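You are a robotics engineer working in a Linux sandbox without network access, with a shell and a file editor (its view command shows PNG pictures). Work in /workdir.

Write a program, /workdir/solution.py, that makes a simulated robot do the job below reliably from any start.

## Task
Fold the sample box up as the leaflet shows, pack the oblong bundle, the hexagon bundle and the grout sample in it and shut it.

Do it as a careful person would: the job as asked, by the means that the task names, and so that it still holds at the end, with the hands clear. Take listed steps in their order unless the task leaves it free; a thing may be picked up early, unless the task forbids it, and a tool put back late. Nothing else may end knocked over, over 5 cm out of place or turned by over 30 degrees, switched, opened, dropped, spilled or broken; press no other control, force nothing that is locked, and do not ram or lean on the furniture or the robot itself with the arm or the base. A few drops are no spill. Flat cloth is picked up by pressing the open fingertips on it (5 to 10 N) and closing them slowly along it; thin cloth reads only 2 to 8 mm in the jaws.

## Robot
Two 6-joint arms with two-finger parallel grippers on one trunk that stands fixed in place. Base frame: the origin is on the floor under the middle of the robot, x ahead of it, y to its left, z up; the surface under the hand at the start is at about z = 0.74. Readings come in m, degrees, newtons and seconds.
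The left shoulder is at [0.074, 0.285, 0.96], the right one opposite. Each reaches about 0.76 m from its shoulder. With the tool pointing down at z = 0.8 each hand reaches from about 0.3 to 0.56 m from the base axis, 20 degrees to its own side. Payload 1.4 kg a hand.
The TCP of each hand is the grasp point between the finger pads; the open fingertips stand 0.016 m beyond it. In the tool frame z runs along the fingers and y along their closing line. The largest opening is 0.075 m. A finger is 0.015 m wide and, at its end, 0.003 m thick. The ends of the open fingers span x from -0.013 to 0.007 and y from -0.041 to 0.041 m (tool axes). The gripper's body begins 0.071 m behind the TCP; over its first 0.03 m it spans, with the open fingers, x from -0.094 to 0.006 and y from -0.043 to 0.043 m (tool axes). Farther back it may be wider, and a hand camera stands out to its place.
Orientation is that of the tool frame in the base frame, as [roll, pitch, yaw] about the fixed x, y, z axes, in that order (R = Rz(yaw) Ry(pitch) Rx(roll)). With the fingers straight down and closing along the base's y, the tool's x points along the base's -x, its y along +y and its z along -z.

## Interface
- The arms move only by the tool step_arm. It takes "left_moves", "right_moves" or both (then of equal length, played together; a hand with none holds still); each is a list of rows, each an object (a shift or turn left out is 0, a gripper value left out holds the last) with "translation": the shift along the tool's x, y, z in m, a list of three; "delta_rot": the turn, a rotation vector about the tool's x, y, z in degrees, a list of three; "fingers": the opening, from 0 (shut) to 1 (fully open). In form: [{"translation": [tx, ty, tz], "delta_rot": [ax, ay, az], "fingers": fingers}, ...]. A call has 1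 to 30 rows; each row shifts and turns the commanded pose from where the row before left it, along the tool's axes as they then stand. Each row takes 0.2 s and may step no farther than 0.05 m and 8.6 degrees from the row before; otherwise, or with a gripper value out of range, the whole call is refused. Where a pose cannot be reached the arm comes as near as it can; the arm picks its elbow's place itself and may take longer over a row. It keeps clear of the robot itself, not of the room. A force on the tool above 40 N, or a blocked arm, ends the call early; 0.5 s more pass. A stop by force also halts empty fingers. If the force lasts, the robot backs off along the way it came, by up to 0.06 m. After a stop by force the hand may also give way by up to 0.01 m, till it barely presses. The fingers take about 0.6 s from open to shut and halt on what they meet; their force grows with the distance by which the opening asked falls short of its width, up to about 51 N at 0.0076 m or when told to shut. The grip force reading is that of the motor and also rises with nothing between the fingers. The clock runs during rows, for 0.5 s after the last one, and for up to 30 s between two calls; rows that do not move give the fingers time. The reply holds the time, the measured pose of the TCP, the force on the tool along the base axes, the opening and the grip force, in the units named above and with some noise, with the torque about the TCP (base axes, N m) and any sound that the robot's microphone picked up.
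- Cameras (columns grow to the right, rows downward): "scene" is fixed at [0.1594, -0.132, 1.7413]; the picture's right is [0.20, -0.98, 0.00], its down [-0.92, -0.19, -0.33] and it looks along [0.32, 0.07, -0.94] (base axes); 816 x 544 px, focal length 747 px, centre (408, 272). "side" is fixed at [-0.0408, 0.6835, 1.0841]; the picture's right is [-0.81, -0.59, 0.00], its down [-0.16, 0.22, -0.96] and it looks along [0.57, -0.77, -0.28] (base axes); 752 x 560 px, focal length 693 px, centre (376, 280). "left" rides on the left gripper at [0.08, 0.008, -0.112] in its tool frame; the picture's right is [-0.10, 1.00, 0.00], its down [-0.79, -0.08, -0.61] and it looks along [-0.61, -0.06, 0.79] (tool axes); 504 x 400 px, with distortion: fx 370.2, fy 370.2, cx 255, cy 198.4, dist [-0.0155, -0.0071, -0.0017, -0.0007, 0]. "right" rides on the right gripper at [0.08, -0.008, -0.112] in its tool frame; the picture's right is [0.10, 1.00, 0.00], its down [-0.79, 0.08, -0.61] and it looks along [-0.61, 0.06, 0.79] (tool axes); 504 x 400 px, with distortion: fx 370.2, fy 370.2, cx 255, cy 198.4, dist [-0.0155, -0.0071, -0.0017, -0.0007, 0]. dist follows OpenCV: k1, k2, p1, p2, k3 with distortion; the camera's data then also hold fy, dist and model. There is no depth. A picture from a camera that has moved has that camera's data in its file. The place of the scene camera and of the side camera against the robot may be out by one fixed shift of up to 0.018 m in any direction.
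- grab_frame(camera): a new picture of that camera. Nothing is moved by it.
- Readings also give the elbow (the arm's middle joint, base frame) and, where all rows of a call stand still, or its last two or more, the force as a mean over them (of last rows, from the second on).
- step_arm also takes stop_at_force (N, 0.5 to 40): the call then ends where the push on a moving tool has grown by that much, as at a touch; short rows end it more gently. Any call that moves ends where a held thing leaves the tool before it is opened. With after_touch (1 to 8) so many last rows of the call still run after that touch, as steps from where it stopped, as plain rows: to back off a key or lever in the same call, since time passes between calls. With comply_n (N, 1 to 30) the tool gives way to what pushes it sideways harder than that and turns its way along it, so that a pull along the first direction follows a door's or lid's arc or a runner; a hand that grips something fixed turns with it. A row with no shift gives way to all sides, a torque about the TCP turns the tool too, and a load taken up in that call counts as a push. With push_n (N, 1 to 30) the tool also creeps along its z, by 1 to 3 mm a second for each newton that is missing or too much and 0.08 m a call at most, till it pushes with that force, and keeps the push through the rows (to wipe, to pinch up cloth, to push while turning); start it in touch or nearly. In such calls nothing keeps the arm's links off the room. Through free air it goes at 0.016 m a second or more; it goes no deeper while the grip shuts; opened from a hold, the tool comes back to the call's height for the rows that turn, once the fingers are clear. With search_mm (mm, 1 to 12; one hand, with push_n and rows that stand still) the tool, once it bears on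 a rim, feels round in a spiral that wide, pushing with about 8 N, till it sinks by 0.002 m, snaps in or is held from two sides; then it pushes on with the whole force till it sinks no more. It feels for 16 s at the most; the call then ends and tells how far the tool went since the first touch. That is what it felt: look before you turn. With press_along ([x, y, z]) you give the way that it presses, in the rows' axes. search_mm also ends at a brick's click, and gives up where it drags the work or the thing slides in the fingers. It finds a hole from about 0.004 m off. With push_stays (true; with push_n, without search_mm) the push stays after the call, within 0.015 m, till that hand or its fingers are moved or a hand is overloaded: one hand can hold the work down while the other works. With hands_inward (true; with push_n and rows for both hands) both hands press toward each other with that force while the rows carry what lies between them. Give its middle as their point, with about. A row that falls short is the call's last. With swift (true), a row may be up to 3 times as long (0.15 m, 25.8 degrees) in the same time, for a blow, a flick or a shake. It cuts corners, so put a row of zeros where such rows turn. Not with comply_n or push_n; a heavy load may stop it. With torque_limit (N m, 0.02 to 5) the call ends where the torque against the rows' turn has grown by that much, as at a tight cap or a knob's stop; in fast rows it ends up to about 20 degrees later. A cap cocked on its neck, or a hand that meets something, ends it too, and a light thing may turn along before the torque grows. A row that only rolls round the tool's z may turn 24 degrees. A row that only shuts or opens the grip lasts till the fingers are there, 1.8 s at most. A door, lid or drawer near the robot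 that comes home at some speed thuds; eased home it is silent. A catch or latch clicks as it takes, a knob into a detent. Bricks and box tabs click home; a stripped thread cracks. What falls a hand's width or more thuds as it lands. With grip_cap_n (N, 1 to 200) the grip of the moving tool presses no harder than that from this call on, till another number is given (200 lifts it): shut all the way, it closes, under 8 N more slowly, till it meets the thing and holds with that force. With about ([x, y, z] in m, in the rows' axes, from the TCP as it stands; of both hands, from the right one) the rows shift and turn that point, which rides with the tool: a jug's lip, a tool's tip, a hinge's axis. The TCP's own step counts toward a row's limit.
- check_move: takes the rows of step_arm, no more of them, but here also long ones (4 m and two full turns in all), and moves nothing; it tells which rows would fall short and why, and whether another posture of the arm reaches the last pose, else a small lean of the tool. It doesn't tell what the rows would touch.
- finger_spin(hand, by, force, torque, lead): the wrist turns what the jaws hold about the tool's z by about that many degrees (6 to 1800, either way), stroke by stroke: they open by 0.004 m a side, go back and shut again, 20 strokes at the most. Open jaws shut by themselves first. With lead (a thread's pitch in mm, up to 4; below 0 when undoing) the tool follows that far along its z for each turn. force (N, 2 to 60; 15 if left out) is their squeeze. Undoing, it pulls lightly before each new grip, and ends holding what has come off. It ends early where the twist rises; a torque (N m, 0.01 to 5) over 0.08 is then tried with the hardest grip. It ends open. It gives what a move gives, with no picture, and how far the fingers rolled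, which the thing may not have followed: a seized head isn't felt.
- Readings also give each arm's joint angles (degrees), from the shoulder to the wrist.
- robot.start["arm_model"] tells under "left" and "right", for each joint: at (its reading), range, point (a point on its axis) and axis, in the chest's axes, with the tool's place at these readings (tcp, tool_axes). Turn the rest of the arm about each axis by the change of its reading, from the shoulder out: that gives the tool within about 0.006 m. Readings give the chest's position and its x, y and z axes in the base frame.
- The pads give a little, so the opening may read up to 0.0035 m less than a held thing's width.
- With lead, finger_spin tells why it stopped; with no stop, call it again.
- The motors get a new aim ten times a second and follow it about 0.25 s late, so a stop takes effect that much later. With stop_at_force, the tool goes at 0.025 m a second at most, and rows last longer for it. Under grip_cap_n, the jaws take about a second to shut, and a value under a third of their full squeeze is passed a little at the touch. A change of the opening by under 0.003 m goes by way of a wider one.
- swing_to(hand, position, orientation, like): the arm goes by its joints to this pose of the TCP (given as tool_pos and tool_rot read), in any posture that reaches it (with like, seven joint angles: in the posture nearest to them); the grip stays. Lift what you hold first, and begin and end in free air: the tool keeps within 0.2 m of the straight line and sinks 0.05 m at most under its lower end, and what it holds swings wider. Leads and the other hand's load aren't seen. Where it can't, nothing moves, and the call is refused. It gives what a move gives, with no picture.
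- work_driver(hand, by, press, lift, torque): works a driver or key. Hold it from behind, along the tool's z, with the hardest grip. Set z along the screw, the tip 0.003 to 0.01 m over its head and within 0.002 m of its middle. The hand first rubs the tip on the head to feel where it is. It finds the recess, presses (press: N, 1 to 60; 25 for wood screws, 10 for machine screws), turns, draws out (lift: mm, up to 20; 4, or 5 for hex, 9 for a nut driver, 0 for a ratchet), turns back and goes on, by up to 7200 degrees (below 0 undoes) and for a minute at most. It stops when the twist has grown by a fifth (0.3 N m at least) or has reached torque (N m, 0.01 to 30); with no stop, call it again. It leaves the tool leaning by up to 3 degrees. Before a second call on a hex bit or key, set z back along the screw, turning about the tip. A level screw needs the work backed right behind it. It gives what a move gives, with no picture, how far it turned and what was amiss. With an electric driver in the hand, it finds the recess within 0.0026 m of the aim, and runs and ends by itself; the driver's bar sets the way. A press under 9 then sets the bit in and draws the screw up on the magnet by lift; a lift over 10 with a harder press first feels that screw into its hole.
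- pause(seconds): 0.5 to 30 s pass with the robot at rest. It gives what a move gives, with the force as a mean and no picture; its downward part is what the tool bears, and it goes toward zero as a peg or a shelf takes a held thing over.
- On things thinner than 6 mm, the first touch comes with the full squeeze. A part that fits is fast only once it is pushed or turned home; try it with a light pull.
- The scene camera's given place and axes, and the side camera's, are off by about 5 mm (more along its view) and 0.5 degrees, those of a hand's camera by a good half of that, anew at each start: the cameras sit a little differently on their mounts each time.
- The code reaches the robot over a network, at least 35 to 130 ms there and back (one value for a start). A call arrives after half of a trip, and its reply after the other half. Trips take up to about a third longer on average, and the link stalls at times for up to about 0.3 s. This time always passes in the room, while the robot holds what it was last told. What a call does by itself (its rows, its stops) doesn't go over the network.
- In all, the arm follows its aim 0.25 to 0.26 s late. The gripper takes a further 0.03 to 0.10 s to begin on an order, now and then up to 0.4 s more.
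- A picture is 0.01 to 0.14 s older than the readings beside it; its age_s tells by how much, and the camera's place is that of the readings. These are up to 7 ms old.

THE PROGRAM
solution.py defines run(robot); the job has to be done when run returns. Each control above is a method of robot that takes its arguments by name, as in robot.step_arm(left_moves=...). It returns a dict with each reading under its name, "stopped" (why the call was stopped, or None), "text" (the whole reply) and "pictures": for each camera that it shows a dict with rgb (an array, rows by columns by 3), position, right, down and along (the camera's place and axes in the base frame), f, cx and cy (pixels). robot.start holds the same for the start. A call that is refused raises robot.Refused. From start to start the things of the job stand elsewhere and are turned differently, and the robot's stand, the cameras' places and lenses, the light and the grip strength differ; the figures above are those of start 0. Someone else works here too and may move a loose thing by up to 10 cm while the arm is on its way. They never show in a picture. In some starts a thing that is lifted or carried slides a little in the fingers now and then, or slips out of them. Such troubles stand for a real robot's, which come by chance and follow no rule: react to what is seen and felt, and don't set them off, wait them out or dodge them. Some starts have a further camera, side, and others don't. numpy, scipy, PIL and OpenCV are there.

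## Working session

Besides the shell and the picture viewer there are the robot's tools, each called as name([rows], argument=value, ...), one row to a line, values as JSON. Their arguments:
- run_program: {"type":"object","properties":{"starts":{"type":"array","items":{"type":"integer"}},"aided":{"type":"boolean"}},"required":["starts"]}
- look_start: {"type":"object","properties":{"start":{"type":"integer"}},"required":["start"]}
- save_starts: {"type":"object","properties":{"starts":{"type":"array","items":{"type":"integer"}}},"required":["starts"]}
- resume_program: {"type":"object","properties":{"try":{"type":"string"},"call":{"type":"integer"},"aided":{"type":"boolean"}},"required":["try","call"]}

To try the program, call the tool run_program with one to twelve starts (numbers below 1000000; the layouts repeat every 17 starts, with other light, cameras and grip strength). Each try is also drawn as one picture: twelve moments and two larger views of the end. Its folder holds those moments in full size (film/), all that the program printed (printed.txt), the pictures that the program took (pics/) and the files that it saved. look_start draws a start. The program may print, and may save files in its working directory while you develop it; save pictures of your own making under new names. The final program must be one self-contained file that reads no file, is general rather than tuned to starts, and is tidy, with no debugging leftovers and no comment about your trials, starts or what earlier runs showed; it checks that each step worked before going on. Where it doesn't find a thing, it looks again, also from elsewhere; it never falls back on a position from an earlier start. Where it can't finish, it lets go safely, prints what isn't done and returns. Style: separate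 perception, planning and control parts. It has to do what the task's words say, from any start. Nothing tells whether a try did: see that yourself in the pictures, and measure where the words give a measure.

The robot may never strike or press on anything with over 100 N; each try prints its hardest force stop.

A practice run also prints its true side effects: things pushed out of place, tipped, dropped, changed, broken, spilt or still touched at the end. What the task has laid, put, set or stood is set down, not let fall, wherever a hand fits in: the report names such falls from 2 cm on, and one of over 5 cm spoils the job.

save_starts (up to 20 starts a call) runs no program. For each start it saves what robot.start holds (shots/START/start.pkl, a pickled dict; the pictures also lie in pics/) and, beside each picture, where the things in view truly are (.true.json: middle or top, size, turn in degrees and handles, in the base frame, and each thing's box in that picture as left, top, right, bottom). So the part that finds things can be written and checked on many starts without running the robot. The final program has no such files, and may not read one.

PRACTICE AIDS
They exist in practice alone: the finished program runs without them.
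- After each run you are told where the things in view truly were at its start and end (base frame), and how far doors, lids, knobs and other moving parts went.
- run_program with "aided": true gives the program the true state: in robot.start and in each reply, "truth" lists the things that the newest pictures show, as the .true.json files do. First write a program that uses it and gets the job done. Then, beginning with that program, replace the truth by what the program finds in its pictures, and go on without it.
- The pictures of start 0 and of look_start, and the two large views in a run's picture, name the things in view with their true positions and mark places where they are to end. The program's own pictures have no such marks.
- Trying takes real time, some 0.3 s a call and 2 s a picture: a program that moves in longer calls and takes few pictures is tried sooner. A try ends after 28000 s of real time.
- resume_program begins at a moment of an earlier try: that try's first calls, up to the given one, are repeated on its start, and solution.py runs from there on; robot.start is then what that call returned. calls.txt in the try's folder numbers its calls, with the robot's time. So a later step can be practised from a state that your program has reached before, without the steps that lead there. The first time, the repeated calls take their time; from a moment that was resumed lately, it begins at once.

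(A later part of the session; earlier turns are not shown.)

```bash
cd /workdir/dev; cat ctl.py job.py
```

```text
# ----------------------------------------------------------------------------- control

FRICTION_LAG = np.array([0.3, 0.8, 0.6, 0.6, 0.5, 0.5])


class Step:
    """A true pose for the tool, the force it is to exert there (at a point given in tool axes) and its opening."""

    def __init__(self, tool, force=(0, 0, 0), at=(0, 0, TIP), fingers=None):
        self.tool, self.force, self.at, self.fingers = tool, np.array(force, float), np.array(at, float), fingers

    def rows_to(self, other, speed):
        way = np.linalg.norm(other.tool[:3, 3] - self.tool[:3, 3])
        angle = np.linalg.norm(rotvec(self.tool[:3, :3].T @ other.tool[:3, :3]))
        way = max(way, 0 if None in (self.fingers, other.fingers) else abs(self.fingers - other.fingers) * OPEN / 2)
        return max(way / (0.2 * speed), angle / min(8.0, 2.5 + 40 * speed), np.linalg.norm(other.force - self.force) / 5, 1)

    def toward(self, other, share):
        mix = lambda a, b: a + (b - a) * share
        fingers = other.fingers if None in (self.fingers, other.fingers) else mix(self.fingers, other.fingers)
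        return Step(blend(self.tool, other.tool, share), mix(self.force, other.force), mix(self.at, other.at), fingers)


class Hand:
    """One arm: turns true poses into commands, making up for its joints' offsets, friction and softness."""

    def __init__(self, name, arm, reading):
        self.name, self.arm = name, arm
        self.read(reading)
        self.command, self.aimed, self.way = self.reading, self.joints, np.zeros(6)
        self.lag = np.array([-FRICTION_LAG, FRICTION_LAG])
        self.trim = np.zeros(6)
        self.last, self.asked = None, 1.0

    def read(self, reply):
        angles = Rot.from_euler("xyz", reply[self.name + "_tool_rot"], degrees=True)
        self.reading = pose(angles.as_matrix(), reply[self.name + "_tool_pos"])
        self.joints = self.arm.inverse(self.reading)[0][0]
        self.width, self.force = reply[self.name + "_width"], np.array(reply[self.name + "_force"])

    def load(self, joints, step):
        """The joints' deflection (degrees) that exerts the step's force."""
        points, axes = self.arm.axes(joints)
        return np.cross(axes, apply(step.tool, step.at) - points) @ step.force / STIFFNESS

    def force_for(self, shift):
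        """The force that would bend the arm so far at the last step's point."""
        points, axes = self.arm.axes(self.joints)
        levers = np.cross(axes, apply(self.last.tool, self.last.at) - points)
        return np.linalg.solve(levers.T / np.degrees(STIFFNESS) @ levers + 0.0003 * np.eye(3), shift)

    def row(self, step, error):
        true = self.arm.inverse(step.tool)[0][0]
        joints = true - error
        change = joints - self.aimed
        self.way = np.clip(self.way + change / 0.15, -1, 1)
        self.trim *= np.exp(-np.abs(change) / 3)
        self.aimed, self.last = joints, step
        lead = self.lag[0] + (self.lag[1] - self.lag[0]) * (self.way + 1) / 2
        limits = self.arm.range
        goal = np.clip(joints + lead + self.trim + self.load(true, step), limits[:, 0] + 0.3, limits[:, 1] - 0.3)
        return self.arm.forward(goal)


class Rig:
    """The robot with what it believes: moves both arms along true poses and takes pictures."""

    def __init__(self, robot):
        self.robot, start = robot, robot.start
        chest = pose(np.array(start["chest axes"]).T, start["chest position"])
        self.hands = {h: Hand(h, Arm(start["arm_model"][h], chest), start) for h in HANDS}
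        self.casts = {name: View(name, picture).cast() for name, picture in start["pictures"].items()}
        mounts = {h: inv(self.hands[h].reading) @ View(h, start["pictures"][h]).given for h in HANDS}
        self.belief = Belief({h: self.hands[h].arm for h in HANDS}, mounts)
        self.heard = ""

    def tool(self, name):
        hand = self.hands[name]
        return hand.arm.forward(hand.joints + self.belief.joint_error(name))

    def view(self, camera, picture=None):
        picture = picture or self.robot.grab_frame(camera=camera)["pictures"][camera]
        view = View(camera, picture, cast=self.casts[camera])
        if camera in HANDS:
            view.joints = self.hands[camera].arm.inverse(view.given @ inv(self.belief.mounts[camera]))[0][0]
        return view

    def _fill(self, ways, speed):
        """Steps at the rows' pace, blended between the given ones; a shorter way waits at its end."""
        before = {name: self.hands[name].last or Step(self.tool(name)) for name in ways}
        steps = {name: [] for name in ways}
        for k in range(max(map(len, ways.values()))):
            after = {name: way[min(k, len(way) - 1)] for name, way in ways.items()}
            count = int(np.ceil(max(before[name].rows_to(after[name], speed) for name in ways) - 1e-6))
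            for name in ways:
                steps[name] += [before[name].toward(after[name], (i + 1) / count) for i in range(count)]
            before = after
        return steps

    def move(self, speed=0.15, options=None, **ways):
        """Move one hand or both through their steps. Tells why the move was stopped, if it was."""
        steps = self._fill({name: [s if isinstance(s, Step) else Step(s) for s in (way if isinstance(way, list) else [way])]
                            for name, way in ways.items()}, speed)
        goals, before = {}, {name: self.hands[name].joints for name in steps}
        for name, way in steps.items():
            hand, error = self.hands[name], self.belief.joint_error(name)
            goals[name] = [(hand.row(step, error), step.fingers) for step in way]
        stop = self._send(goals, options or {})
        for name in steps:
            self.belief.arm_moved(name, float(np.exp(-np.abs(self.hands[name].joints - before[name]).max() / 40)))
        return stop

    def _send(self, goals, options):
        rows = {name: [] for name in goals}
        for goal in zip(*goals.values()):
            deltas = [inv(self.hands[name].command) @ T for name, (T, _) in zip(goals, goal)]
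            parts = int(max(max(np.linalg.norm(D[:3, 3]) / 0.049, np.linalg.norm(rotvec(D[:3, :3])) / 8.5) for D in deltas)) + 1
            for name, (T, fingers) in zip(goals, goal):
                hand = self.hands[name]
                origin = hand.command
                if fingers is not None and (abs(fingers - hand.asked) * OPEN > 0.0031 or fingers in (0, 1)):
                    hand.asked = float(0 if fingers < 0.042 else 1 if fingers > 0.958 else fingers)
                for i in range(parts):
                    target = blend(origin, T, (i + 1) / parts)
                    D, hand.command = inv(hand.command) @ target, target
                    rows[name].append({"translation": D[:3, 3].tolist(), "delta_rot": rotvec(D[:3, :3]).tolist(),
                                       "fingers": hand.asked})
        for first in range(0, len(next(iter(rows.values()))), 30):
            reply = self.robot.step_arm(**{n + "_moves": r[first:first + 30] for n, r in rows.items()}, **options)
            self.note(reply)
            if reply["stopped"] or "out of reach" in reply["text"]:
                for name in goals:
                    self.forget_command(name)
                return reply["stopped"] or "out of reach"
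        return None

    def wait(self, seconds):
        self.note(self.robot.pause(seconds=seconds))

    def note(self, reply):
        self.heard += str(reply.get("sound", ""))
        for hand in self.hands.values():
            hand.read(reply)

    def forget_command(self, name):
        hand = self.hands[name]
        hand.command, hand.aimed, hand.way, hand.last = hand.reading, hand.joints, np.zeros(6), None
        hand.trim = np.zeros(6)

    def learn_friction(self, name):
        """After a free move: what each joint still lacks tells its friction in the direction it came from."""
        hand = self.hands[name]
        lack = np.clip(hand.aimed - hand.joints + hand.trim, -0.6, 0.6)
        hand.lag += 0.3 * lack * np.array([hand.way < -0.99, hand.way > 0.99])
        hand.trim -= 0.3 * lack * (np.abs(hand.way) > 0.99)

    def miss(self, name, point=(0, 0, TIP)):
        return apply(self.hands[name].last.tool, point) - apply(self.tool(name), point)

    def settle(self, *names, within=0.0015, tries=3):
        """Nudge the joints that rest off their aim until the fingertips are where they were sent."""
        for _ in range(tries):
            goals = {}
            for name in names:
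                if np.linalg.norm(self.miss(name)) > within:
                    hand, error = self.hands[name], self.belief.joint_error(name)
                    hand.row(hand.last, error)
                    lack = hand.aimed - hand.joints
                    lack = np.clip(lack, -1, 1) * (np.abs(lack) > 0.08)
                    same = np.sign(lack) * hand.way > 0.5
                    hand.trim += np.where(same, lack, 0.3 * lack)
                    hand.way = np.where(same | (lack == 0), hand.way, np.clip(hand.way + 1.4 * np.sign(lack), -1, 1))
                    goals[name] = [(hand.row(hand.last, error), None)]
            if not goals:
                return
            self._send(goals, {})


# ----------------------------------------------------------------------------- the job

class Trouble(Exception):
    """A piece of work went wrong; the hands are to back off before anything else is tried."""


NONE = np.zeros(3)


def other(hand):
    return HANDS[hand == "left"]


class Job:
    def __init__(self, robot):
        self.rig = Rig(robot)
        self.belief, self.random = self.rig.belief, np.random.default_rng(1)
        self.eye = np.array(robot.start["pictures"]["scene"]["position"])
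        self.things, self.table, self.leaflet = {}, None, None

    def scene(self):
        return Scene(self.belief.arms, self.eye, self.table, self.leaflet, dict(self.things), self.belief.box(),
                     self.belief.angles())

    # -- moving

    def step(self, tool, force=NONE, width=None, at=(0, 0, TIP)):
        """A step given in the box frame."""
        box = self.belief.box()
        return Step(box @ tool, box[:3, :3] @ force, at, None if width is None else width / OPEN)

    def move(self, speed, options=None, **ways):
        stop = self.rig.move(speed, options, **ways)
        if stop:
            raise Trouble("a move was stopped: " + stop)

    def travel(self, widths, **goals):
        """Take the hands through free air to these poses in the base frame, with these openings."""
        now = {h: self.rig.tool(h) for h in HANDS}
        ways = plan_travel(self.scene(), now, goals, {h: widths.get(h, self.rig.hands[h].width) for h in HANDS}, self.random)
        if ways is None:
            raise Trouble("no free way")
        self.move(0.22, **{h: [Step(T, fingers=widths[h] / OPEN if h in widths else None) for T in way]
                           for h, way in ways.items()})
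        for hand in goals:
            self.rig.learn_friction(hand)

    def go_alone(self, option, width, target):
        """One hand goes to where its work begins; the other gets out of the way and watches."""
        idle, box = other(option.hand), self.belief.box()
        watch = plan_watch(self.scene(), idle, self.belief.mount(idle), apply(box, target), self.rig.tool(idle), option.balls)
        if watch is None:
            raise Trouble("no place for the idle hand")
        self.travel({option.hand: width}, **{option.hand: box @ option.keys[0], idle: watch})
        self.look(idle, option.hand)

    def back_off(self, *hands):
        """Ease off and rise straight up."""
        ways = {}
        for hand in hands:
            tool = self.rig.tool(hand)
            width = self.rig.hands[hand].width
            ways[hand] = [Step(tool, fingers=min(width / OPEN + 0.35, 1) if width > 0.002 else None)] * 3 + [Step(raised(tool, max(0.025, TABLE + HOVER - apply(tool, [0, 0, TIP])[2])))]
        self.rig.move(0.12, **ways)

    # -- folding

    def lift(self, crease, seconds):
        """Stand across the crease, nip the flat panel's cut edge and roll it up, so that a finger fits under it."""
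        fold, option = FOLDS[crease], plan_lift(self.scene(), crease)
        self.report("lift " + crease, 0, option, None)
        if option is None:
            raise Trouble("no way to lift the " + crease)
        hand, level = option.hand, turn(np.cross(fold.outward, Z), 3) @ option.keys[1][:3, :3]
        inner = np.array([0, -np.sign(level[:, 1] @ fold.outward) * OPEN / 2, TIP])

        def stand(roll, width, press=0.0, up=0.0, asked=None, spread=0.0):
            tool = straddling(level, fold.outward, option.made_of + up * Z, roll, width)
            return self.step(tool, -press * Z, asked, inner * [1, width / OPEN * (1 - 2 * spread), 1])

        self.go_alone(option, OPEN, fold.edge)
        self.move(0.12, **{hand: stand(-3, OPEN, up=0.012)})
        self.look(hand)
        self.rig.move(0.12, **{hand: stand(-3, OPEN, up=0.012)})
        self.rig.settle(hand)
        self.move(0.03, **{hand: [stand(-3, OPEN, up=-0.003), stand(-3, OPEN, LIFT_PRESS, spread=0.2)]})
        self.check("down")
        self.move(0.03, {"grip_cap_n": 12}, **{hand: [stand(-3, 0.069, LIFT_PRESS, asked=0.048, spread=0.2)] * 6})
        self.check("nipped")
        self.move(0.1, **{hand: stand(fold.roll, 0.066, LIFT_PRESS)})
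        self.check("rolled")
        if seconds:
            self.rig.wait(seconds)
            self.check("held")
        self.move(0.1, {"grip_cap_n": 200}, **{hand: [stand(fold.roll, 0.066, 10, asked=OPEN), stand(fold.roll, OPEN),
                                                       stand(10, OPEN, up=0.07)]})
        self.belief.loosen("box", [4, 4, 1])
        self.look(hand, other(hand))

    def start_up(self, crease):
        """Lift a flat panel till its edge stays high enough."""
        for tries in range(4, -1, -1):
            if FOLDS[crease].corner(self.belief.angles(), 0.0)[2] > 0.0115:
                return
            if not tries:
                raise Trouble("the " + crease + " did not come up")
            self.lift(crease, 3)

    def take_hold(self, worker, holder, width=0.0, press=True):
        box = self.belief.box()
        self.travel({worker.hand: width, holder.hand: 0.0}, **{option.hand: box @ option.keys[0] for option in (worker, holder)})
        self.look(worker.hand, holder.hand)
        down = holder.keys[1]
        self.move(0.12, **{holder.hand: self.step(raised(down, 0.012)), worker.hand: self.step(worker.keys[0])})
        self.move(0.04, **{holder.hand: [self.step(raised(down, -0.003)), self.step(down, -HOLD_PRESS * Z)] if press else
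                           [self.step(down), self.step(holder.keys[2])]})

    def stroke(self, speed, worker, holder, steps, options=None):
        """The worker goes through these steps; the holder bears half of their sideways push."""
        ways = {worker.hand: steps}
        if holder:
            held = self.rig.hands[holder.hand].last
            ways[holder.hand] = [Step(held.tool, step.force * [-0.55, -0.55, 0] + held.force[2] * Z) for step in steps]
        for _ in range(4):
            stop = self.rig.move(speed, options, **ways)
            if not stop:
                return
            if "left the tool" not in stop:
                break
            ways = {hand: way[-1:] for hand, way in ways.items()}
        raise Trouble("a move was stopped: " + stop)

    def drive(self, worker, holder, steps, along, stride=0.012, most=13.0, extra=NONE):
        """Work along the steps stride by stride, adding to their force whatever keeps the hand on its way."""
        hand, along = worker.hand, self.belief.box()[:3, :3] @ along
        points = np.array([apply(step.tool, step.at) for step in steps])
        moves = np.diff(points, axis=0)
        way = np.r_[0, np.cumsum(np.linalg.norm(moves, axis=1) + 1e-5)]
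        goal, off, stays = 0.0, 0.0, 0
        for _ in range(int(2.5 * way[-1] / stride) + 6):
            goal = min(goal + max(stride - 1.5 * max(off - 0.003, 0), 0), way[-1])
            i = min(np.searchsorted(way, goal, "right") - 1, len(moves) - 1)
            step = steps[i].toward(steps[i + 1], (goal - way[i]) / (way[i + 1] - way[i]))
            step.force = step.force + extra
            if np.linalg.norm(step.force) > most:
                if goal > 0.85 * way[-1]:
                    break
                raise Trouble("the card does not give")
            self.stroke(0.06, worker, holder, [step])
            miss = self.rig.miss(hand, step.at)
            miss -= along * np.clip(miss @ along, -0.01, 0.01)
            off, stays = np.linalg.norm(miss), stays + (goal == way[-1])
            self.trace(goal, way[-1], off, step, hand)
            if stays and off < 0.002 + 0.001 * stays:
                break
            extra = extra + 0.7 * self.rig.hands[hand].force_for(miss * max(1 - 0.0015 / off, 0))
            aside = extra - unit(moves[i] + 1e-9) * (unit(moves[i] + 1e-9) @ extra)
            extra = extra - aside * max(1 - 2.5 / (np.linalg.norm(aside) + 1e-9), 0)
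        return self.rig.hands[hand].last, extra

    def come_beside(self, worker, holder, first, away):
        """Bring the worker down a little away from its first step, gently where the table is near."""
        outside = shifted(first.tool, self.belief.box()[:3, :3] @ away)
        self.stroke(0.12, worker, holder, [Step(raised(outside, 0.014))])
        self.stroke(0.03, worker, holder, [Step(outside)])
        self.check("outside")
        self.stroke(0.05, worker, holder, [first])

    def sweep(self, fold, worker, holder, now, over, seconds, most):
        """Push the panel round to this angle, keep it there a while, and ease it back. Tells the angles it is left at."""
        axes, place, start = worker.keys[1][None, :3, :3], np.array([worker.made_of]), now[fold.crease]
        depth = min(fold.depth, fold.corner(now, 0.0)[2] - 0.001)
        states = fold.states(now, over, int((over - start) / 9) + 2)
        steps = [self.step(tool_poses(axes, fold.tips(axes, state, place, depth))[0], fold.push(state, start, fold.ramp(axes)[0]))
                 for state in states]
        steps[0].force = self.belief.box()[:3, :3] @ (-2.0 * fold.outward - 0.5 * Z)
        self.come_beside(worker, holder, steps[0], 0.01 * fold.outward)
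        last, _ = self.drive(worker, holder, steps, fold.along, most=most)
        self.check("over")
        if seconds:
            self.rig.wait(seconds)
        rest = max(start, 0.58 * over - 7)
        eased = [i for i in range(len(states) - 2, -1, -1) if states[i + 1][fold.crease] > rest - 7]
        self.stroke(0.08, worker, holder, [Step(steps[i].tool, unit(steps[i].force + 1e-9) * np.linalg.norm(last.force) *
                                                0.8 * (i - eased[-1]) / len(eased)) for i in eased])
        return {**now, fold.crease: rest}

    def let_go(self, worker, holder):
        self.back_off(worker.hand)
        self.back_off(holder.hand)
        self.belief.loosen("box", [3, 3, 1])
        self.look(worker.hand, holder.hand)

    def fold(self, crease, over, seconds, most=11.5):
        fold = FOLDS[crease]
        self.start_up(crease)
        now = self.belief.angles()
        cost, worker, holder = plan_fold(self.scene(), crease, fold.states(now, over, 5))
        self.report(crease, cost, worker, holder)
        if worker is None:
            raise Trouble("no way to reach the " + crease)
        self.take_hold(worker, holder)
        if fold.corner(now, 0.0)[2] < fold.depth + 0.004 and over > 90:
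            now = self.sweep(fold, worker, holder, now, 62, 0, most)
        self.sweep(fold, worker, holder, now, over, seconds, most)
        self.let_go(worker, holder)

    def turn_ear(self, ear):
        """Pinch an ear, turn it as far as the wrist goes, and leave its side upright."""
        for goal in (150, 125, 100, 75):
            cost, worker, holder, lead = plan_ear(self.scene(), ear, goal)
            if cost < 4:
                break
        self.report(ear + " %d lead %d" % (goal, lead), cost, worker, holder)
        if worker is None:
            raise Trouble("no way to reach the " + ear)
        self.take_hold(worker, holder, ear_jaws(lead))
        (axes, spot), first = worker.made_of, self.belief.angle(ear) + lead
        self.shut_on(worker)
        held = lambda state, moment=0.0: self.step(pinching(axes, panel_frames(state)[ear], spot), moment * panel_frames(state)[ear][:3, 2])
        self.stroke(0.12, worker, holder, [held(state, 1.0) for state in ear_states(ear, first, goal, 12)[1:]])
        self.check("turned")
        self.rig.wait(2)
        rest = {ear: 0.6 * goal - 5, PANELS[ear][0]: 91}
        self.stroke(0.12, worker, holder, [held({**rest, ear: (goal + rest[ear]) / 2}), held(rest)])
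        self.check("back")
        self.open_off(worker.hand)
        self.let_go(worker, holder)

    def lift_lid(self):
        """Pinch the flap and lift the lid by it, till the back wall's crease stays bent."""
        cost, worker, holder = plan_lid_lift(self.scene())
        self.report("lid lift", cost, worker, holder)
        if worker is None:
            raise Trouble("no way to lift the lid")
        self.take_hold(worker, holder, JAWS)
        (axes, spot), states = worker.made_of, lifting_states(self.belief.angles(), 9)
        self.shut_on(worker)
        steps = [self.step(pinching(axes, panel_frames(state)["flap"], spot), 1.2 * panel_frames(state)["lid"][:3, 2]) for state in states]
        self.stroke(0.1, worker, holder, steps[1:])
        self.check("lifted")
        self.rig.wait(2)
        self.stroke(0.1, worker, holder, [Step(step.tool) for step in steps[-2:2:-1]])
        self.open_off(worker.hand)
        self.let_go(worker, holder)

    def shut(self):
        """Push the lid over and press it home."""
        fold, (cost, worker, holder) = FOLDS["back"], plan_shut(self.scene())
        self.report("shut", cost, worker, holder)
        if worker is None:
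            raise Trouble("no way to shut the lid")
        self.take_hold(worker, holder, press=False)
        axes, place, now = worker.keys[1][None, :3, :3], np.array([worker.made_of]), self.belief.angles()
        steps = [self.step(tool_poses(axes, fold.tips(axes, state, place, fold.depth))[0], fold.push(state, now["back"], 90))
                 for state in shutting_states(now, 6)]
        self.come_beside(worker, holder, steps[0], 0.012 * fold.outward)
        last, _ = self.drive(worker, holder, steps, X, 0.015, 12)
        self.check("over")
        for press in (8, 16):
            self.stroke(0.05, worker, holder, [Step(steps[-1].tool, self.belief.box()[:3, :3] @ [0, -1.5, -press])] * 4)
            self.check("pressed")
        self.rig.wait(8)
        self.let_go(worker, holder)

    def slide(self, goal):
        """Take the box by a standing wall and slide it to this pose."""
        option = plan_slide(self.scene(), goal)
        self.report("slide", 0, option, None)
        if option is None:
            raise Trouble("no way to slide the box")
        self.go_alone(option, JAWS, option.keys[1][:3, 3])
        self.shut_on(option)
        box, hand = self.belief.box(), option.hand
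        held = inv(box) @ self.rig.hands[hand].last.tool
        self.move(0.08, **{hand: [blend(box, goal, share) @ held for share in np.linspace(0, 1, 9)[1:]]})
        self.belief.get("box")[:] += [*(1000 * (goal - box)[:2, 3]), rotvec(goal[:3, :3] @ box[:3, :3].T)[2]]
        self.open_off(hand)
        self.belief.loosen("box", [5, 5, 2])
        self.look(hand, other(hand))

    def shut_on(self, option):
        """Come down over a standing panel with the jaws ajar and shut them on it."""
        hand, (above, around, held) = option.hand, option.keys[:3]
        self.move(0.08, **{hand: [self.step(above), self.step(around)]})
        self.rig.settle(hand, within=0.002)
        self.move(0.05, {"grip_cap_n": 30}, **{hand: [self.step(around, width=self.rig.hands[hand].width)] + [self.step(held, width=0.0)] * 4})
        self.check("pinched")

    def open_off(self, hand, back=0.04):
        last = self.rig.hands[hand].last
        opened = Step(last.tool, fingers=0.022 / OPEN)
        self.move(0.1, {"grip_cap_n": 200}, **{hand: [Step(last.tool), opened, opened, opened, Step(last.tool @ pose(p=-back * Z))]})

    def roll_front(self):
        """Press the inner wall over the ears, and nip it down against the front wall till its tabs click."""
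        cost, worker, holder = plan_roll(self.scene())
        self.report("roll", cost, worker, holder)
        if worker is None:
            raise Trouble("no way to reach the front wall")
        level, place = worker.made_of
        stations = roll_stations(level[None], np.array([place]), self.belief.angles())
        self.take_hold(worker, holder, stations[0][1])
        steps = [self.step(tools[0], force, width, (0, np.sign(level[1, 1]) * width / 2, TIP))
                 for tools, width, force, _ in stations]
        self.come_beside(worker, holder, steps[0], -0.012 * FOLDS["front"].normal(self.belief.angles()))
        self.drive(worker, holder, steps[:-3], X, 0.009, 13)
        self.check("tucked")
        hand, end = self.rig.hands[worker.hand], steps[-1]

        def grip(roll, width, press=2.0, up=0.0):
            rolled = about(apply(end.tool, [0, 0, TIP]), self.belief.box()[:3, 0], roll) @ end.tool
            return Step(raised(rolled, up), -press * Z, fingers=width / OPEN)

        self.stroke(0.08, worker, holder, [grip(0, 0, 0)] * 3)
        self.check("squeezed")
        for _ in range(3):
            if hand.width < 0.0105:
                break
            self.stroke(0.05, worker, holder, [grip(-12, 0, 0), grip(2, 0, 0), grip(2, 0, 0)])
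            self.check("rocked")
        for cap, press in ((16, 22), (9, 16), (22, 30)):
            self.stroke(0.05, worker, holder, [grip(0, 0, 0)] * 7, {"grip_cap_n": cap})
            self.check("capped")
            self.stroke(0.05, worker, holder, [grip(0, 0, press)] * 3)
            self.check("wiped")
            self.stroke(0.05, worker, holder, [grip(0, 0, 0)] * 2)
        self.stroke(0.08, worker, holder, [grip(0, 0.03, 0)] * 4, {"grip_cap_n": 200})
        self.check("open")
        self.let_go(worker, holder)
```

```bash
cd /workdir/dev; cat see.py place.py
```

```text
# ----------------------------------------------------------------------------- perception

TABLE, CELL = 0.74, 0.005
GRID = np.stack(np.broadcast_arrays(*np.meshgrid(np.arange(0, 1.0, CELL), np.arange(-0.7, 0.8, CELL)), TABLE), -1)


class View:
    """One picture with its camera's data. 'tint' is log(red/blue): high on card, low on the table."""

    def __init__(self, name, picture, joints=None, cast=0.0):
        self.name, self.joints, self.rgb = name, joints, picture["rgb"]
        axes = np.array([picture[k] for k in ("right", "down", "along")], float).T
        self.given = pose(Rot.from_matrix(axes).as_matrix(), picture["position"])
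        self.f, self.centre = picture["f"], np.array([picture["cx"], picture["cy"]]) - 0.5
        self.focal = np.array([self.f, picture.get("fy", self.f)])
        self.dist = np.array(picture.get("dist", np.zeros(5)), float)
        self.size = np.array(self.rgb.shape[1::-1])
        smooth = cv2.GaussianBlur(self.rgb.astype(np.float32), (0, 0), 0.7)
        self.warmth = smooth[..., 0] - smooth[..., 2]
        self.tint = np.log(smooth[..., 0] + 12) - np.log(smooth[..., 2] + 12) - cast
        self.light = np.log(smooth.mean(2) + 12)

    def cast(self):
        """The camera's colour cast: how far card and table together lie off their usual tints."""
        lit = self.tint[self.light > 4.3]
        usual = [np.median(part) - tint for part, tint in ((lit[lit > 0.24], 0.4), (lit[lit < -0.22], -0.41))
                 if len(part) > 3000]
        return float(np.mean(usual)) if usual else 0.0

    def project(self, camera, points):
        local = (np.asarray(points, float) - camera[:3, 3]) @ camera[:3, :3]
        xy = np.clip(local[..., :2] / np.maximum(local[..., 2:], 1e-3), -1.5, 1.5)
        x, y = xy[..., 0], xy[..., 1]
        k1, k2, p1, p2, k3 = self.dist
        r = x * x + y * y
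        gain = 1 + r * (k1 + r * (k2 + r * k3))
        bent = np.stack([x * gain + 2 * p1 * x * y + p2 * (r + 2 * x * x),
                         y * gain + p1 * (r + 2 * y * y) + 2 * p2 * x * y], -1)
        return bent * self.focal + self.centre, local[..., 2]

    def rays(self, camera, pixels):
        K = np.array([[self.focal[0], 0, self.centre[0]], [0, self.focal[1], self.centre[1]], [0, 0, 1]])
        xy = cv2.undistortPoints(np.asarray(pixels, float).reshape(-1, 1, 2), K, self.dist).reshape(-1, 2)
        return np.column_stack([xy, np.ones(len(xy))]) @ camera[:3, :3].T

    def holds(self, pixels, border=3):
        return ((pixels > border) & (pixels < self.size - 1 - border)).all(-1)

    @staticmethod
    def sample(image, pixels, outside=np.nan):
        pixels = np.asarray(pixels, np.float32)
        return cv2.remap(image, pixels[..., 0], pixels[..., 1], cv2.INTER_LINEAR,
                         borderMode=cv2.BORDER_CONSTANT, borderValue=outside)


class Edges:
    """Points along all the edges of the blank's panels."""

    def __init__(self, spacing=0.004):
        self.names = list(PANELS)
        rings = [(i, PANELS[n][3]) for i, n in enumerate(self.names)] + [(0, s[::-1]) for s in SLOTS]
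        rows = []
        for panel, ring in rings:
            for a, b in zip(ring, np.roll(ring, -1, 0)):
                count = int(np.linalg.norm(b - a) / spacing)
                t = unit(b - a + 1e-12)
                rows += [(panel, *(a + (b - a) * (i + 0.5) / count), t[1], -t[0]) for i in range(count)]
        rows = np.array(rows)
        self.panel, self.point, self.out = rows[:, 0].astype(int), rows[:, 1:3], rows[:, 3:5]
        self.hulls = []
        for name in self.names:
            hull = cv2.convexHull(np.float32(PANELS[name][3]))[:, 0].astype(float)
            normal = unit(np.roll(hull, -1, 0) - hull)[:, ::-1] * [1, -1]
            self.hulls.append((normal, (normal * hull).sum(1)))
        beyond = self.point + 0.0007 * self.out
        self.neighbour = np.full(len(rows), -1)
        for i in range(len(self.names)):
            self.neighbour[self.inside(i, beyond) & (self.panel != i)] = i
        self.carried_by = {}
        for crease in CREASES:
            family = {crease}
            for name, (parent, *_) in PANELS.items():
                if parent in family:
                    family.add(name)
            self.carried_by[crease] = np.array([n in family for n in self.names])

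    def inside(self, panel, points, margin=0.0):
        normal, offset = self.hulls[panel]
        return (points @ normal.T - offset < margin).all(-1)

    def first_hits(self, frames, eye, targets, skip=None):
        """For rays from the eye through the targets: the first panel met (or -1) and at what share of the way."""
        share, which = np.full(len(targets), np.inf), np.full(len(targets), -1)
        for i, frame in enumerate(frames):
            back = inv(frame)
            e, d = apply(back, eye), (targets - eye) @ back[:3, :3].T
            for z in (0.0, CARD):
                s = (z - e[2]) / np.where(np.abs(d[:, 2]) < 1e-9, 1e-9, d[:, 2])
                at = e[:2] + s[:, None] * d[:, :2]
                hit = (s > 0) & (s < share) & self.inside(i, at)
                if skip is not None:
                    hit &= skip != i
                share[hit], which[hit] = s[hit], i
        return which, share


EDGES = Edges()


class Belief:
    """Gaussian estimate (mm, degrees) of the box's place, its creases and the errors of arms and cameras."""

    PLAY = np.array([0.4, 0.3, 0.5, 0.7, 0.9, 0.7])

    def __init__(self, arms, mounts):
        self.arms, self.mounts = arms, mounts
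        spreads = {"box": [300, 300, 90]}
        spreads.update({crease: [0.2] for crease in CREASES})
        spreads.update({camera: [12, 12, 12, 0.6, 0.6, 0.6] for camera in ("scene", "side")})
        for hand in HANDS:
            spreads.update({hand + " offset": [1.5, 2, 2, 3.5, 3.5, 4], hand + " play": self.PLAY,
                            hand + " mount": [1.7, 1.7, 1.7, 0.3, 0.3, 0.3]})
        self.part, count = {}, 0
        for name, spread in spreads.items():
            self.part[name] = slice(count, count + len(spread))
            count += len(spread)
        self.mean = np.zeros(count)
        self.cov = np.diag(np.concatenate(list(spreads.values())) ** 2.0)
        for hand in HANDS:
            along = np.r_[3.6 * mounts[hand][:3, 2], 0, 0, 0]
            self.cov[self.part[hand + " mount"], self.part[hand + " mount"]] += np.outer(along, along)

    def get(self, name, x=None):
        return (self.mean if x is None else x)[self.part[name]]

    def spread(self, name):
        return np.sqrt(np.diag(self.cov)[self.part[name]])

    def reset(self, name, value, spread):
        s = self.part[name]
        self.mean[s], self.cov[s, :], self.cov[:, s] = value, 0, 0
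        self.cov[s, s] = np.diag(np.broadcast_to(spread, s.stop - s.start) ** 2.0)

    def loosen(self, name, spread):
        s = self.part[name]
        self.cov[s, s] += np.diag(np.broadcast_to(spread, s.stop - s.start) ** 2.0)

    def arm_moved(self, hand, kept):
        s = self.part[hand + " play"]
        self.mean[s] *= kept
        self.cov[s, :] *= kept
        self.cov[:, s] *= kept
        self.loosen(hand + " play", self.PLAY * np.sqrt(1 - kept ** 2))

    def box(self, x=None):
        px, py, yaw = self.get("box", x)
        return pose(turn(Z, yaw), [px / 1000, py / 1000, TABLE])

    def angle(self, crease):
        return float(self.get(crease)[0])

    def angles(self, x=None):
        return {crease: float(self.get(crease, x)[0]) for crease in CREASES}

    def frames(self, x=None):
        box = self.box(x)
        return [box @ frame for frame in panel_frames(self.angles(x)).values()]

    def joint_error(self, hand, x=None):
        return self.get(hand + " offset", x) + self.get(hand + " play", x)

    def camera(self, view, x=None):
        if view.name not in HANDS:
            fix = self.get(view.name, x)
            return pose(cv2.Rodrigues(np.radians(fix[3:]))[0] @ view.given[:3, :3], view.given[:3, 3] + fix[:3] / 1000)
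        return self.arms[view.name].forward(view.joints + self.joint_error(view.name, x)) @ self.mount(view.name, x)

    def mount(self, hand, x=None):
        fix, given = self.get(hand + " mount", x), self.mounts[hand]
        return pose(cv2.Rodrigues(np.radians(fix[3:]))[0] @ given[:3, :3], given[:3, 3] + fix[:3] / 1000)

    def slopes(self, view, x, points, pulls, panels):
        """How each residual changes with the estimate, given how it changes ('pulls') as its point moves."""
        J = np.zeros((len(points), len(x)))
        moment = np.cross(points, pulls)

        def spin(origin, axes):
            return np.radians(moment @ axes.T + pulls @ np.cross(origin, axes).T)

        if panels is not None:
            J[:, self.part["box"]] = np.column_stack([pulls[:, :2] / 1000, spin(self.box(x)[:3, 3], Z[None])])
            frames = dict(zip(PANELS, self.frames(x)))
            for crease in CREASES:
                _, point, axis, _ = PANELS[crease]
                turning = spin(apply(frames[crease], [*point, CARD / 2]), (frames[crease][:3, :3] @ axis)[None])
                J[:, self.part[crease]] = turning * EDGES.carried_by[crease][panels, None]
        eye = self.camera(view, x)[:3, 3]
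        if view.name in HANDS:
            arm, joints = self.arms[view.name], view.joints + self.joint_error(view.name, x)
            J[:, self.part[view.name + " offset"]] = J[:, self.part[view.name + " play"]] = -spin(*arm.axes(joints))
            axes = arm.forward(joints)[:3, :3].T
            J[:, self.part[view.name + " mount"]] = -np.column_stack([pulls @ axes.T / 1000, spin(eye, axes)])
        else:
            J[:, self.part[view.name]] = -np.column_stack([pulls / 1000, spin(eye, np.eye(3))])
        return J

    def solve(self, x, J, residual, weight):
        """One Gauss-Newton step from x against the prior; gives the new estimate and its covariance."""
        prior = np.linalg.inv(self.cov)
        cov = np.linalg.inv(prior + (J.T * weight) @ J)
        return x - cov @ (prior @ (x - self.mean) + J.T @ (weight * residual)), (cov + cov.T) / 2

    def surprise(self, x):
        return float((x - self.mean) @ np.linalg.solve(self.cov, x - self.mean))


class Outline:
    """The edges of the box that a view should show, for one estimate."""

    def __init__(self, belief, view, x, hidden=None):
        camera, frames = belief.camera(view, x), np.array(belief.frames(x))
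        eye, F = camera[:3, 3], frames[EDGES.panel]
        local = np.einsum("nji,nj->ni", F[:, :3, :3], eye - F[:, :3, 3])
        cut_seen = ((local[:, :2] - EDGES.point) * EDGES.out).sum(1) > 0
        height = np.where(cut_seen == (local[:, 2] > CARD / 2), 0.0, CARD)
        carry = lambda v: np.einsum("nij,nj->ni", F[:, :3, :3], v)
        points = carry(at_height(EDGES.point, height)) + F[:, :3, 3]
        along = carry(at_height(EDGES.out[:, ::-1] * [-1, 1], 0))
        across = unit(np.cross(along, points - eye))
        middle = carry(at_height(EDGES.point - 0.002 * EDGES.out, CARD / 2)) + F[:, :3, 3]
        across *= np.sign(((points - middle) * across).sum(1))[:, None]
        pixels, depth = view.project(camera, points)
        step = view.project(camera, points + 0.001 * along)[0] - pixels
        keep = view.holds(pixels, -30) & (depth > 0.03) & (np.linalg.norm(step, axis=1) > 0.3 * view.f * 0.001 / depth)
        if hidden is not None:
            keep[keep] &= ~hidden(eye, points[keep])
        index = np.flatnonzero(keep)
        share = EDGES.first_hits(frames, eye, points[index] + 0.0003 * across[index], EDGES.panel[index])[1]
        index = index[share > 1 - 0.002 / depth[index]]
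        self.index, self.points, self.pixels, self.panel = index, points[index], pixels[index], EDGES.panel[index]
        self.scale = view.f * 0.001 / depth[index]
        normal = unit(step[index][:, ::-1] * [1, -1])
        moved = view.project(camera, self.points + 0.001 * across[index])[0] - self.pixels
        self.normal = normal * np.sign((moved * normal).sum(1))[:, None]
        self.pulls = across[index] * np.abs((moved * normal).sum(1))[:, None] * 1000
        reach = np.maximum(0.0025, 0.003 / self.scale)[:, None]
        self.behind, share = EDGES.first_hits(frames, eye, self.points + reach * across[index], self.panel)
        self.gap = (share - 1) * depth[index]
        self.rim = self.behind < 0
        self.density = np.linalg.norm(step[index], axis=1) * 4


def find_rims(view, outline, reach):
    """Along each edge point's normal, the offset (px) to the nearest step from card to table."""
    span = int(np.ceil(reach.max())) + 3
    s = np.arange(-span, span + 0.01, 0.5)
    line = outline.pixels[:, None] + outline.normal[:, None] * s[None, :, None]
    warmth, tint = view.sample(view.warmth, line), view.sample(view.tint, line)
    drop = np.where((tint[:, :-12] > 0.15) & (tint[:, 12:] < -0.12), warmth[:, 5:-7] - warmth[:, 7:-5], 0)
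    return best_peaks(np.nan_to_num(drop), s[6:-6], reach, 4)


def best_peaks(strength, s, reach, least):
    peak = np.zeros(strength.shape, bool)
    peak[:, 1:-1] = (strength[:, 1:-1] >= strength[:, :-2]) & (strength[:, 1:-1] > strength[:, 2:])
    score = strength * (peak & (strength > least) & (np.abs(s) <= reach[:, None])) * np.exp(-(s / reach[:, None]) ** 2)
    i, k = np.arange(len(score)), np.clip(score.argmax(1), 1, len(s) - 2)
    a, b, c = strength[i, k - 1], strength[i, k], strength[i, k + 1]
    offset = s[k] + np.clip((a - c) / np.minimum(a - 2 * b + c, -1e-6), -1, 1) * (s[1] - s[0]) / 2
    return offset, score[i, k] > 0


def refine(belief, view, x, reaches, hidden):
    """Pull the box's edges onto the picture's, searching ever nearer; gives estimate, covariance and support."""
    cov, support = belief.cov, 0.0
    for reach in reaches:
        outline = Outline(belief, view, x, hidden)
        if len(outline.index) < 5:
            break
        J = belief.slopes(view, x, outline.points, outline.pulls, outline.panel)
        offset, found = find_rims(view, outline, np.full(len(J), float(reach)))
        found &= outline.rim
        noise = 1.2 + 0.5 * outline.scale + 0.25 * reach
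        base = found * np.minimum(1, outline.density / 5) / noise ** 2
        left = offset
        for width in (0.6 * reach, 0.3 * reach, 0.2 * reach):
            new, cov = belief.solve(x, J, -offset, base / (1 + (left / max(width, 0.7)) ** 2))
            left = offset - J @ (new - x)
        x, support = new, float((found * np.minimum(1, outline.density / 5) * (np.abs(left) < 1.0)).sum())
    return x, cov, support


def rough_guesses(belief, view, hidden, count=3, trials=1500):
    """Estimates drawn from the belief under which the box's outline best parts card from table."""
    outline = Outline(belief, view, belief.mean, hidden)
    rim = np.flatnonzero(outline.rim)
    if len(rim) < 10:
        return []
    rim = rim[::max(1, len(rim) // 150)]
    points, camera = outline.points[rim], belief.camera(view)
    depth = (points - camera[:3, 3]) @ camera[:3, 2]
    flow = []
    for k in (0, 1):
        slope = (outline.pixels[rim, k] - view.centre[k]) / view.f
        pulls = view.f * (camera[:3, k] - slope[:, None] * camera[:3, 2]) / depth[:, None]
        flow.append(belief.slopes(view, belief.mean, points, pulls, outline.panel[rim]))
    flow = np.stack(flow, -1)
    root = np.linalg.cholesky(belief.cov)
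    doubt = np.sqrt((np.einsum("nxk,xy->nyk", flow, root) ** 2).sum((1, 2))).mean()
    if doubt < 3:
        return []
    kind = (view.tint > 0.2).astype(np.float32) - (view.tint < -0.15)
    random, guesses = np.random.default_rng(0), np.zeros((1, len(root)))
    for shrink in (1.0, 0.4, 0.15):
        gap = max(2.0, 0.3 * doubt * shrink)
        blurred = cv2.GaussianBlur(kind, (0, 0), gap / 2)
        draws = guesses[random.integers(len(guesses), size=trials)] + shrink * random.normal(size=(trials, len(root)))
        pixels = outline.pixels[rim] + np.einsum("nxk,tx->tnk", flow, draws @ root.T)
        inner, outer = (view.sample(blurred, pixels + s * gap * outline.normal[rim], 0) for s in (-1, 1))
        guesses = draws[np.argsort(-np.minimum(inner, -outer).clip(0).sum(1))[:12]]
    return list(belief.mean + guesses[:count] @ root.T)


def fit_box(belief, view, hidden=None, least=25):
    """Update the belief from one view. Tells whether enough of the box's edges were matched."""
    starts = [belief.mean] + rough_guesses(belief, view, hidden)
    fits = [refine(belief, view, x, (14, 9, 6, 4, 3), hidden) for x in starts]
    x, cov, support = max(fits, key=lambda fit: fit[2] - 0.5 * belief.surprise(fit[0]))
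    if support - 0.5 * belief.surprise(x) < least:
        return False
    belief.mean, belief.cov = x, cov
    return True


def fit_fingers(belief, view, width):
    """Find where a hand's camera truly sits from the outline of its open fingers."""
    hand, part = view.name, belief.part[view.name + " mount"]
    share = (np.arange(24)[:, None, None] + 0.5) / 24
    points = (FINGER[:-1] + share * np.diff(FINGER, axis=0))[:, [0, 1, 3, 4]].reshape(-1, 3) + [0, width / 2, 0]
    along = np.tile(unit(np.diff(FINGER, axis=0))[[0, 1, 3, 4]], (24, 1))
    points, along = (np.vstack([v, v * [1, -1, 1]]) for v in (points, along))
    mirror = np.repeat([-1, 1], len(points) // 2)[:, None]
    brightness = np.exp(1.5 * view.light)

    def match(x):
        for reach in (10, 5, 2.5, 2.5):
            mount = belief.mount(hand, x)
            pixels = view.project(mount, points)[0]
            normal = mirror * unit(view.project(mount, points + 0.001 * along)[0] - pixels)[:, ::-1] * [1, -1]
            s = np.arange(-reach - 2, reach + 2.01, 0.5)
            line = view.sample(brightness, pixels[:, None] + normal[:, None] * s[:, None], 0)
            rise = (line[:, 2:] - line[:, :-2]) / (line.max(1, keepdims=True) + 200)
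            offset, found = best_peaks(rise, s[1:-1], np.full(len(line), reach), 0.08)
            J = np.zeros((len(points), len(x)))
            for k in range(part.start, part.stop):
                nudged = belief.mount(hand, x + 0.01 * (np.arange(len(x)) == k))
                J[:, k] = ((view.project(nudged, points)[0] - pixels) * normal).sum(1) / 0.01
            left = offset
            for _ in range(3):
                new, cov = belief.solve(x, J, -offset, found / (1 + (3 * left / reach) ** 2))
                left = offset - J @ (new - x)
            x = new
        return np.mean(found & (np.abs(left) < 0.7)), x, cov

    starts = np.tile(belief.mean, (9, 1))
    starts[:, part.start:part.start + 2] += [(a, b) for a in (0, -4, 4) for b in (0, -4, 4)]
    support, x, cov = max(map(match, starts), key=lambda fit: fit[0])
    if support > 0.6:
        belief.mean, belief.cov = x, cov
    return support


def top_view(view, camera, image, height, step, outside=0):
    """The image laid onto a level plane in front of the robot; rows follow y, columns x."""
    xs, ys = np.arange(0.0, 0.95, step), np.arange(-0.65, 0.75, step)
    grid = np.stack([*np.meshgrid(xs, ys), np.full((len(ys), len(xs)), height)], -1)
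    return view.sample(image, view.project(camera, grid)[0], outside), grid


def find_blank(belief, view):
    """Search the whole table for the flat blank; gives (x mm, y mm, yaw) and the share of it that was seen."""
    step, half = 0.005, 76
    tint, grid = top_view(view, belief.camera(view), view.tint, TABLE, step)
    kind = np.pad((tint > 0.25).astype(np.float32) - (tint < -0.15), half)
    best = (-np.inf, None)
    for yaw in range(-180, 180, 3):
        shape = np.zeros((2 * half + 1,) * 2, np.uint8)
        for *_, ring in PANELS.values():
            cv2.fillPoly(shape, [np.int32(16 * (ring @ turn(Z, yaw)[:2, :2].T / step + half))], 1, shift=4)
        pattern = 2.0 * shape - cv2.dilate(shape, np.ones((9, 9)))
        score = cv2.matchTemplate(kind, np.float32(pattern), cv2.TM_CCORR) / np.abs(pattern).sum()
        at = np.unravel_index(score.argmax(), score.shape)
        best = max(best, (score[at], (*(1000 * grid[at][:2]), yaw)), key=lambda b: b[0])
    return best[1], best[0]


LEAFLET = (0.193, 0.42, 0.265)


def best_fit(kind, rings, around, yaws):
    """Lay a pattern of weighted outlines over a map, at every place and turn; gives its score and its pose."""
    half = int(max(np.linalg.norm(ring, axis=1).max() for ring, _ in rings) / CELL) + 2
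    padded, best = np.pad(np.float32(kind), half), (-np.inf, None)
    for yaw in yaws:
        pattern = np.zeros((2 * half + 1,) * 2, np.float32)
        for ring, weight in rings:
            cv2.fillPoly(pattern, [np.int32(16 * (ring @ turn(Z, yaw)[:2, :2].T / CELL + half))], weight, shift=4)
        score = np.where(around, cv2.matchTemplate(padded, pattern, cv2.TM_CCORR) / np.abs(pattern).sum(), -1)
        at = np.unravel_index(score.argmax(), score.shape)
        best = max(best, (score[at], pose(turn(Z, yaw), GRID[at])), key=lambda fit: fit[0])
    return best


def rectangle(x0, x1, y0, y1):
    return np.array([(x0, y0), (x1, y0), (x1, y1), (x0, y1)], float)


def find_site(belief, views):
    """The outline of the table and the pose of the leaflet (x from its front foot to the back), or None."""
    blue, pale = np.zeros((2, *GRID.shape[:2]), bool)
    for view in views:
        pixels, depth = view.project(belief.camera(view), GRID)
        tint, light = (view.sample(image, pixels) for image in (view.tint, view.light))
        blue |= (depth > 0) & (tint < -0.27) & (light > 4.0)
        pale |= (depth > 0) & (tint > -0.16) & (light > 4.3)
    local = apply(inv(belief.box()), GRID.reshape(-1, 3))[:, :2]
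    blank = np.any([EDGES.inside(i, local, 0.008) for i in range(len(PANELS))], 0).reshape(blue.shape)
    blue = cv2.morphologyEx(np.uint8(blue), cv2.MORPH_OPEN, np.ones((3, 3))) > 0
    labels = cv2.connectedComponents(cv2.dilate(np.uint8(blue | blank), np.ones((5, 5))))[1]
    blue &= labels == labels[blank][0]
    table = cv2.convexHull(np.float32(GRID[blue][:, :2]))[:, 0].astype(float)
    half = LEAFLET[1] / 2
    rings = [(rectangle(-0.03, 0.06, -half - 0.05, half + 0.05), 1), (rectangle(0, 0.06, -half, half), -1)]
    near = np.linalg.norm(GRID - belief.box()[:3, 3], axis=2) < 0.42
    score, leaflet = best_fit(np.where(blue | blank, 1, -1.0 * pale), rings, near, range(-80, 81, 2))
    return table, (leaflet if score > 0.5 else None), score, blue, pale
```

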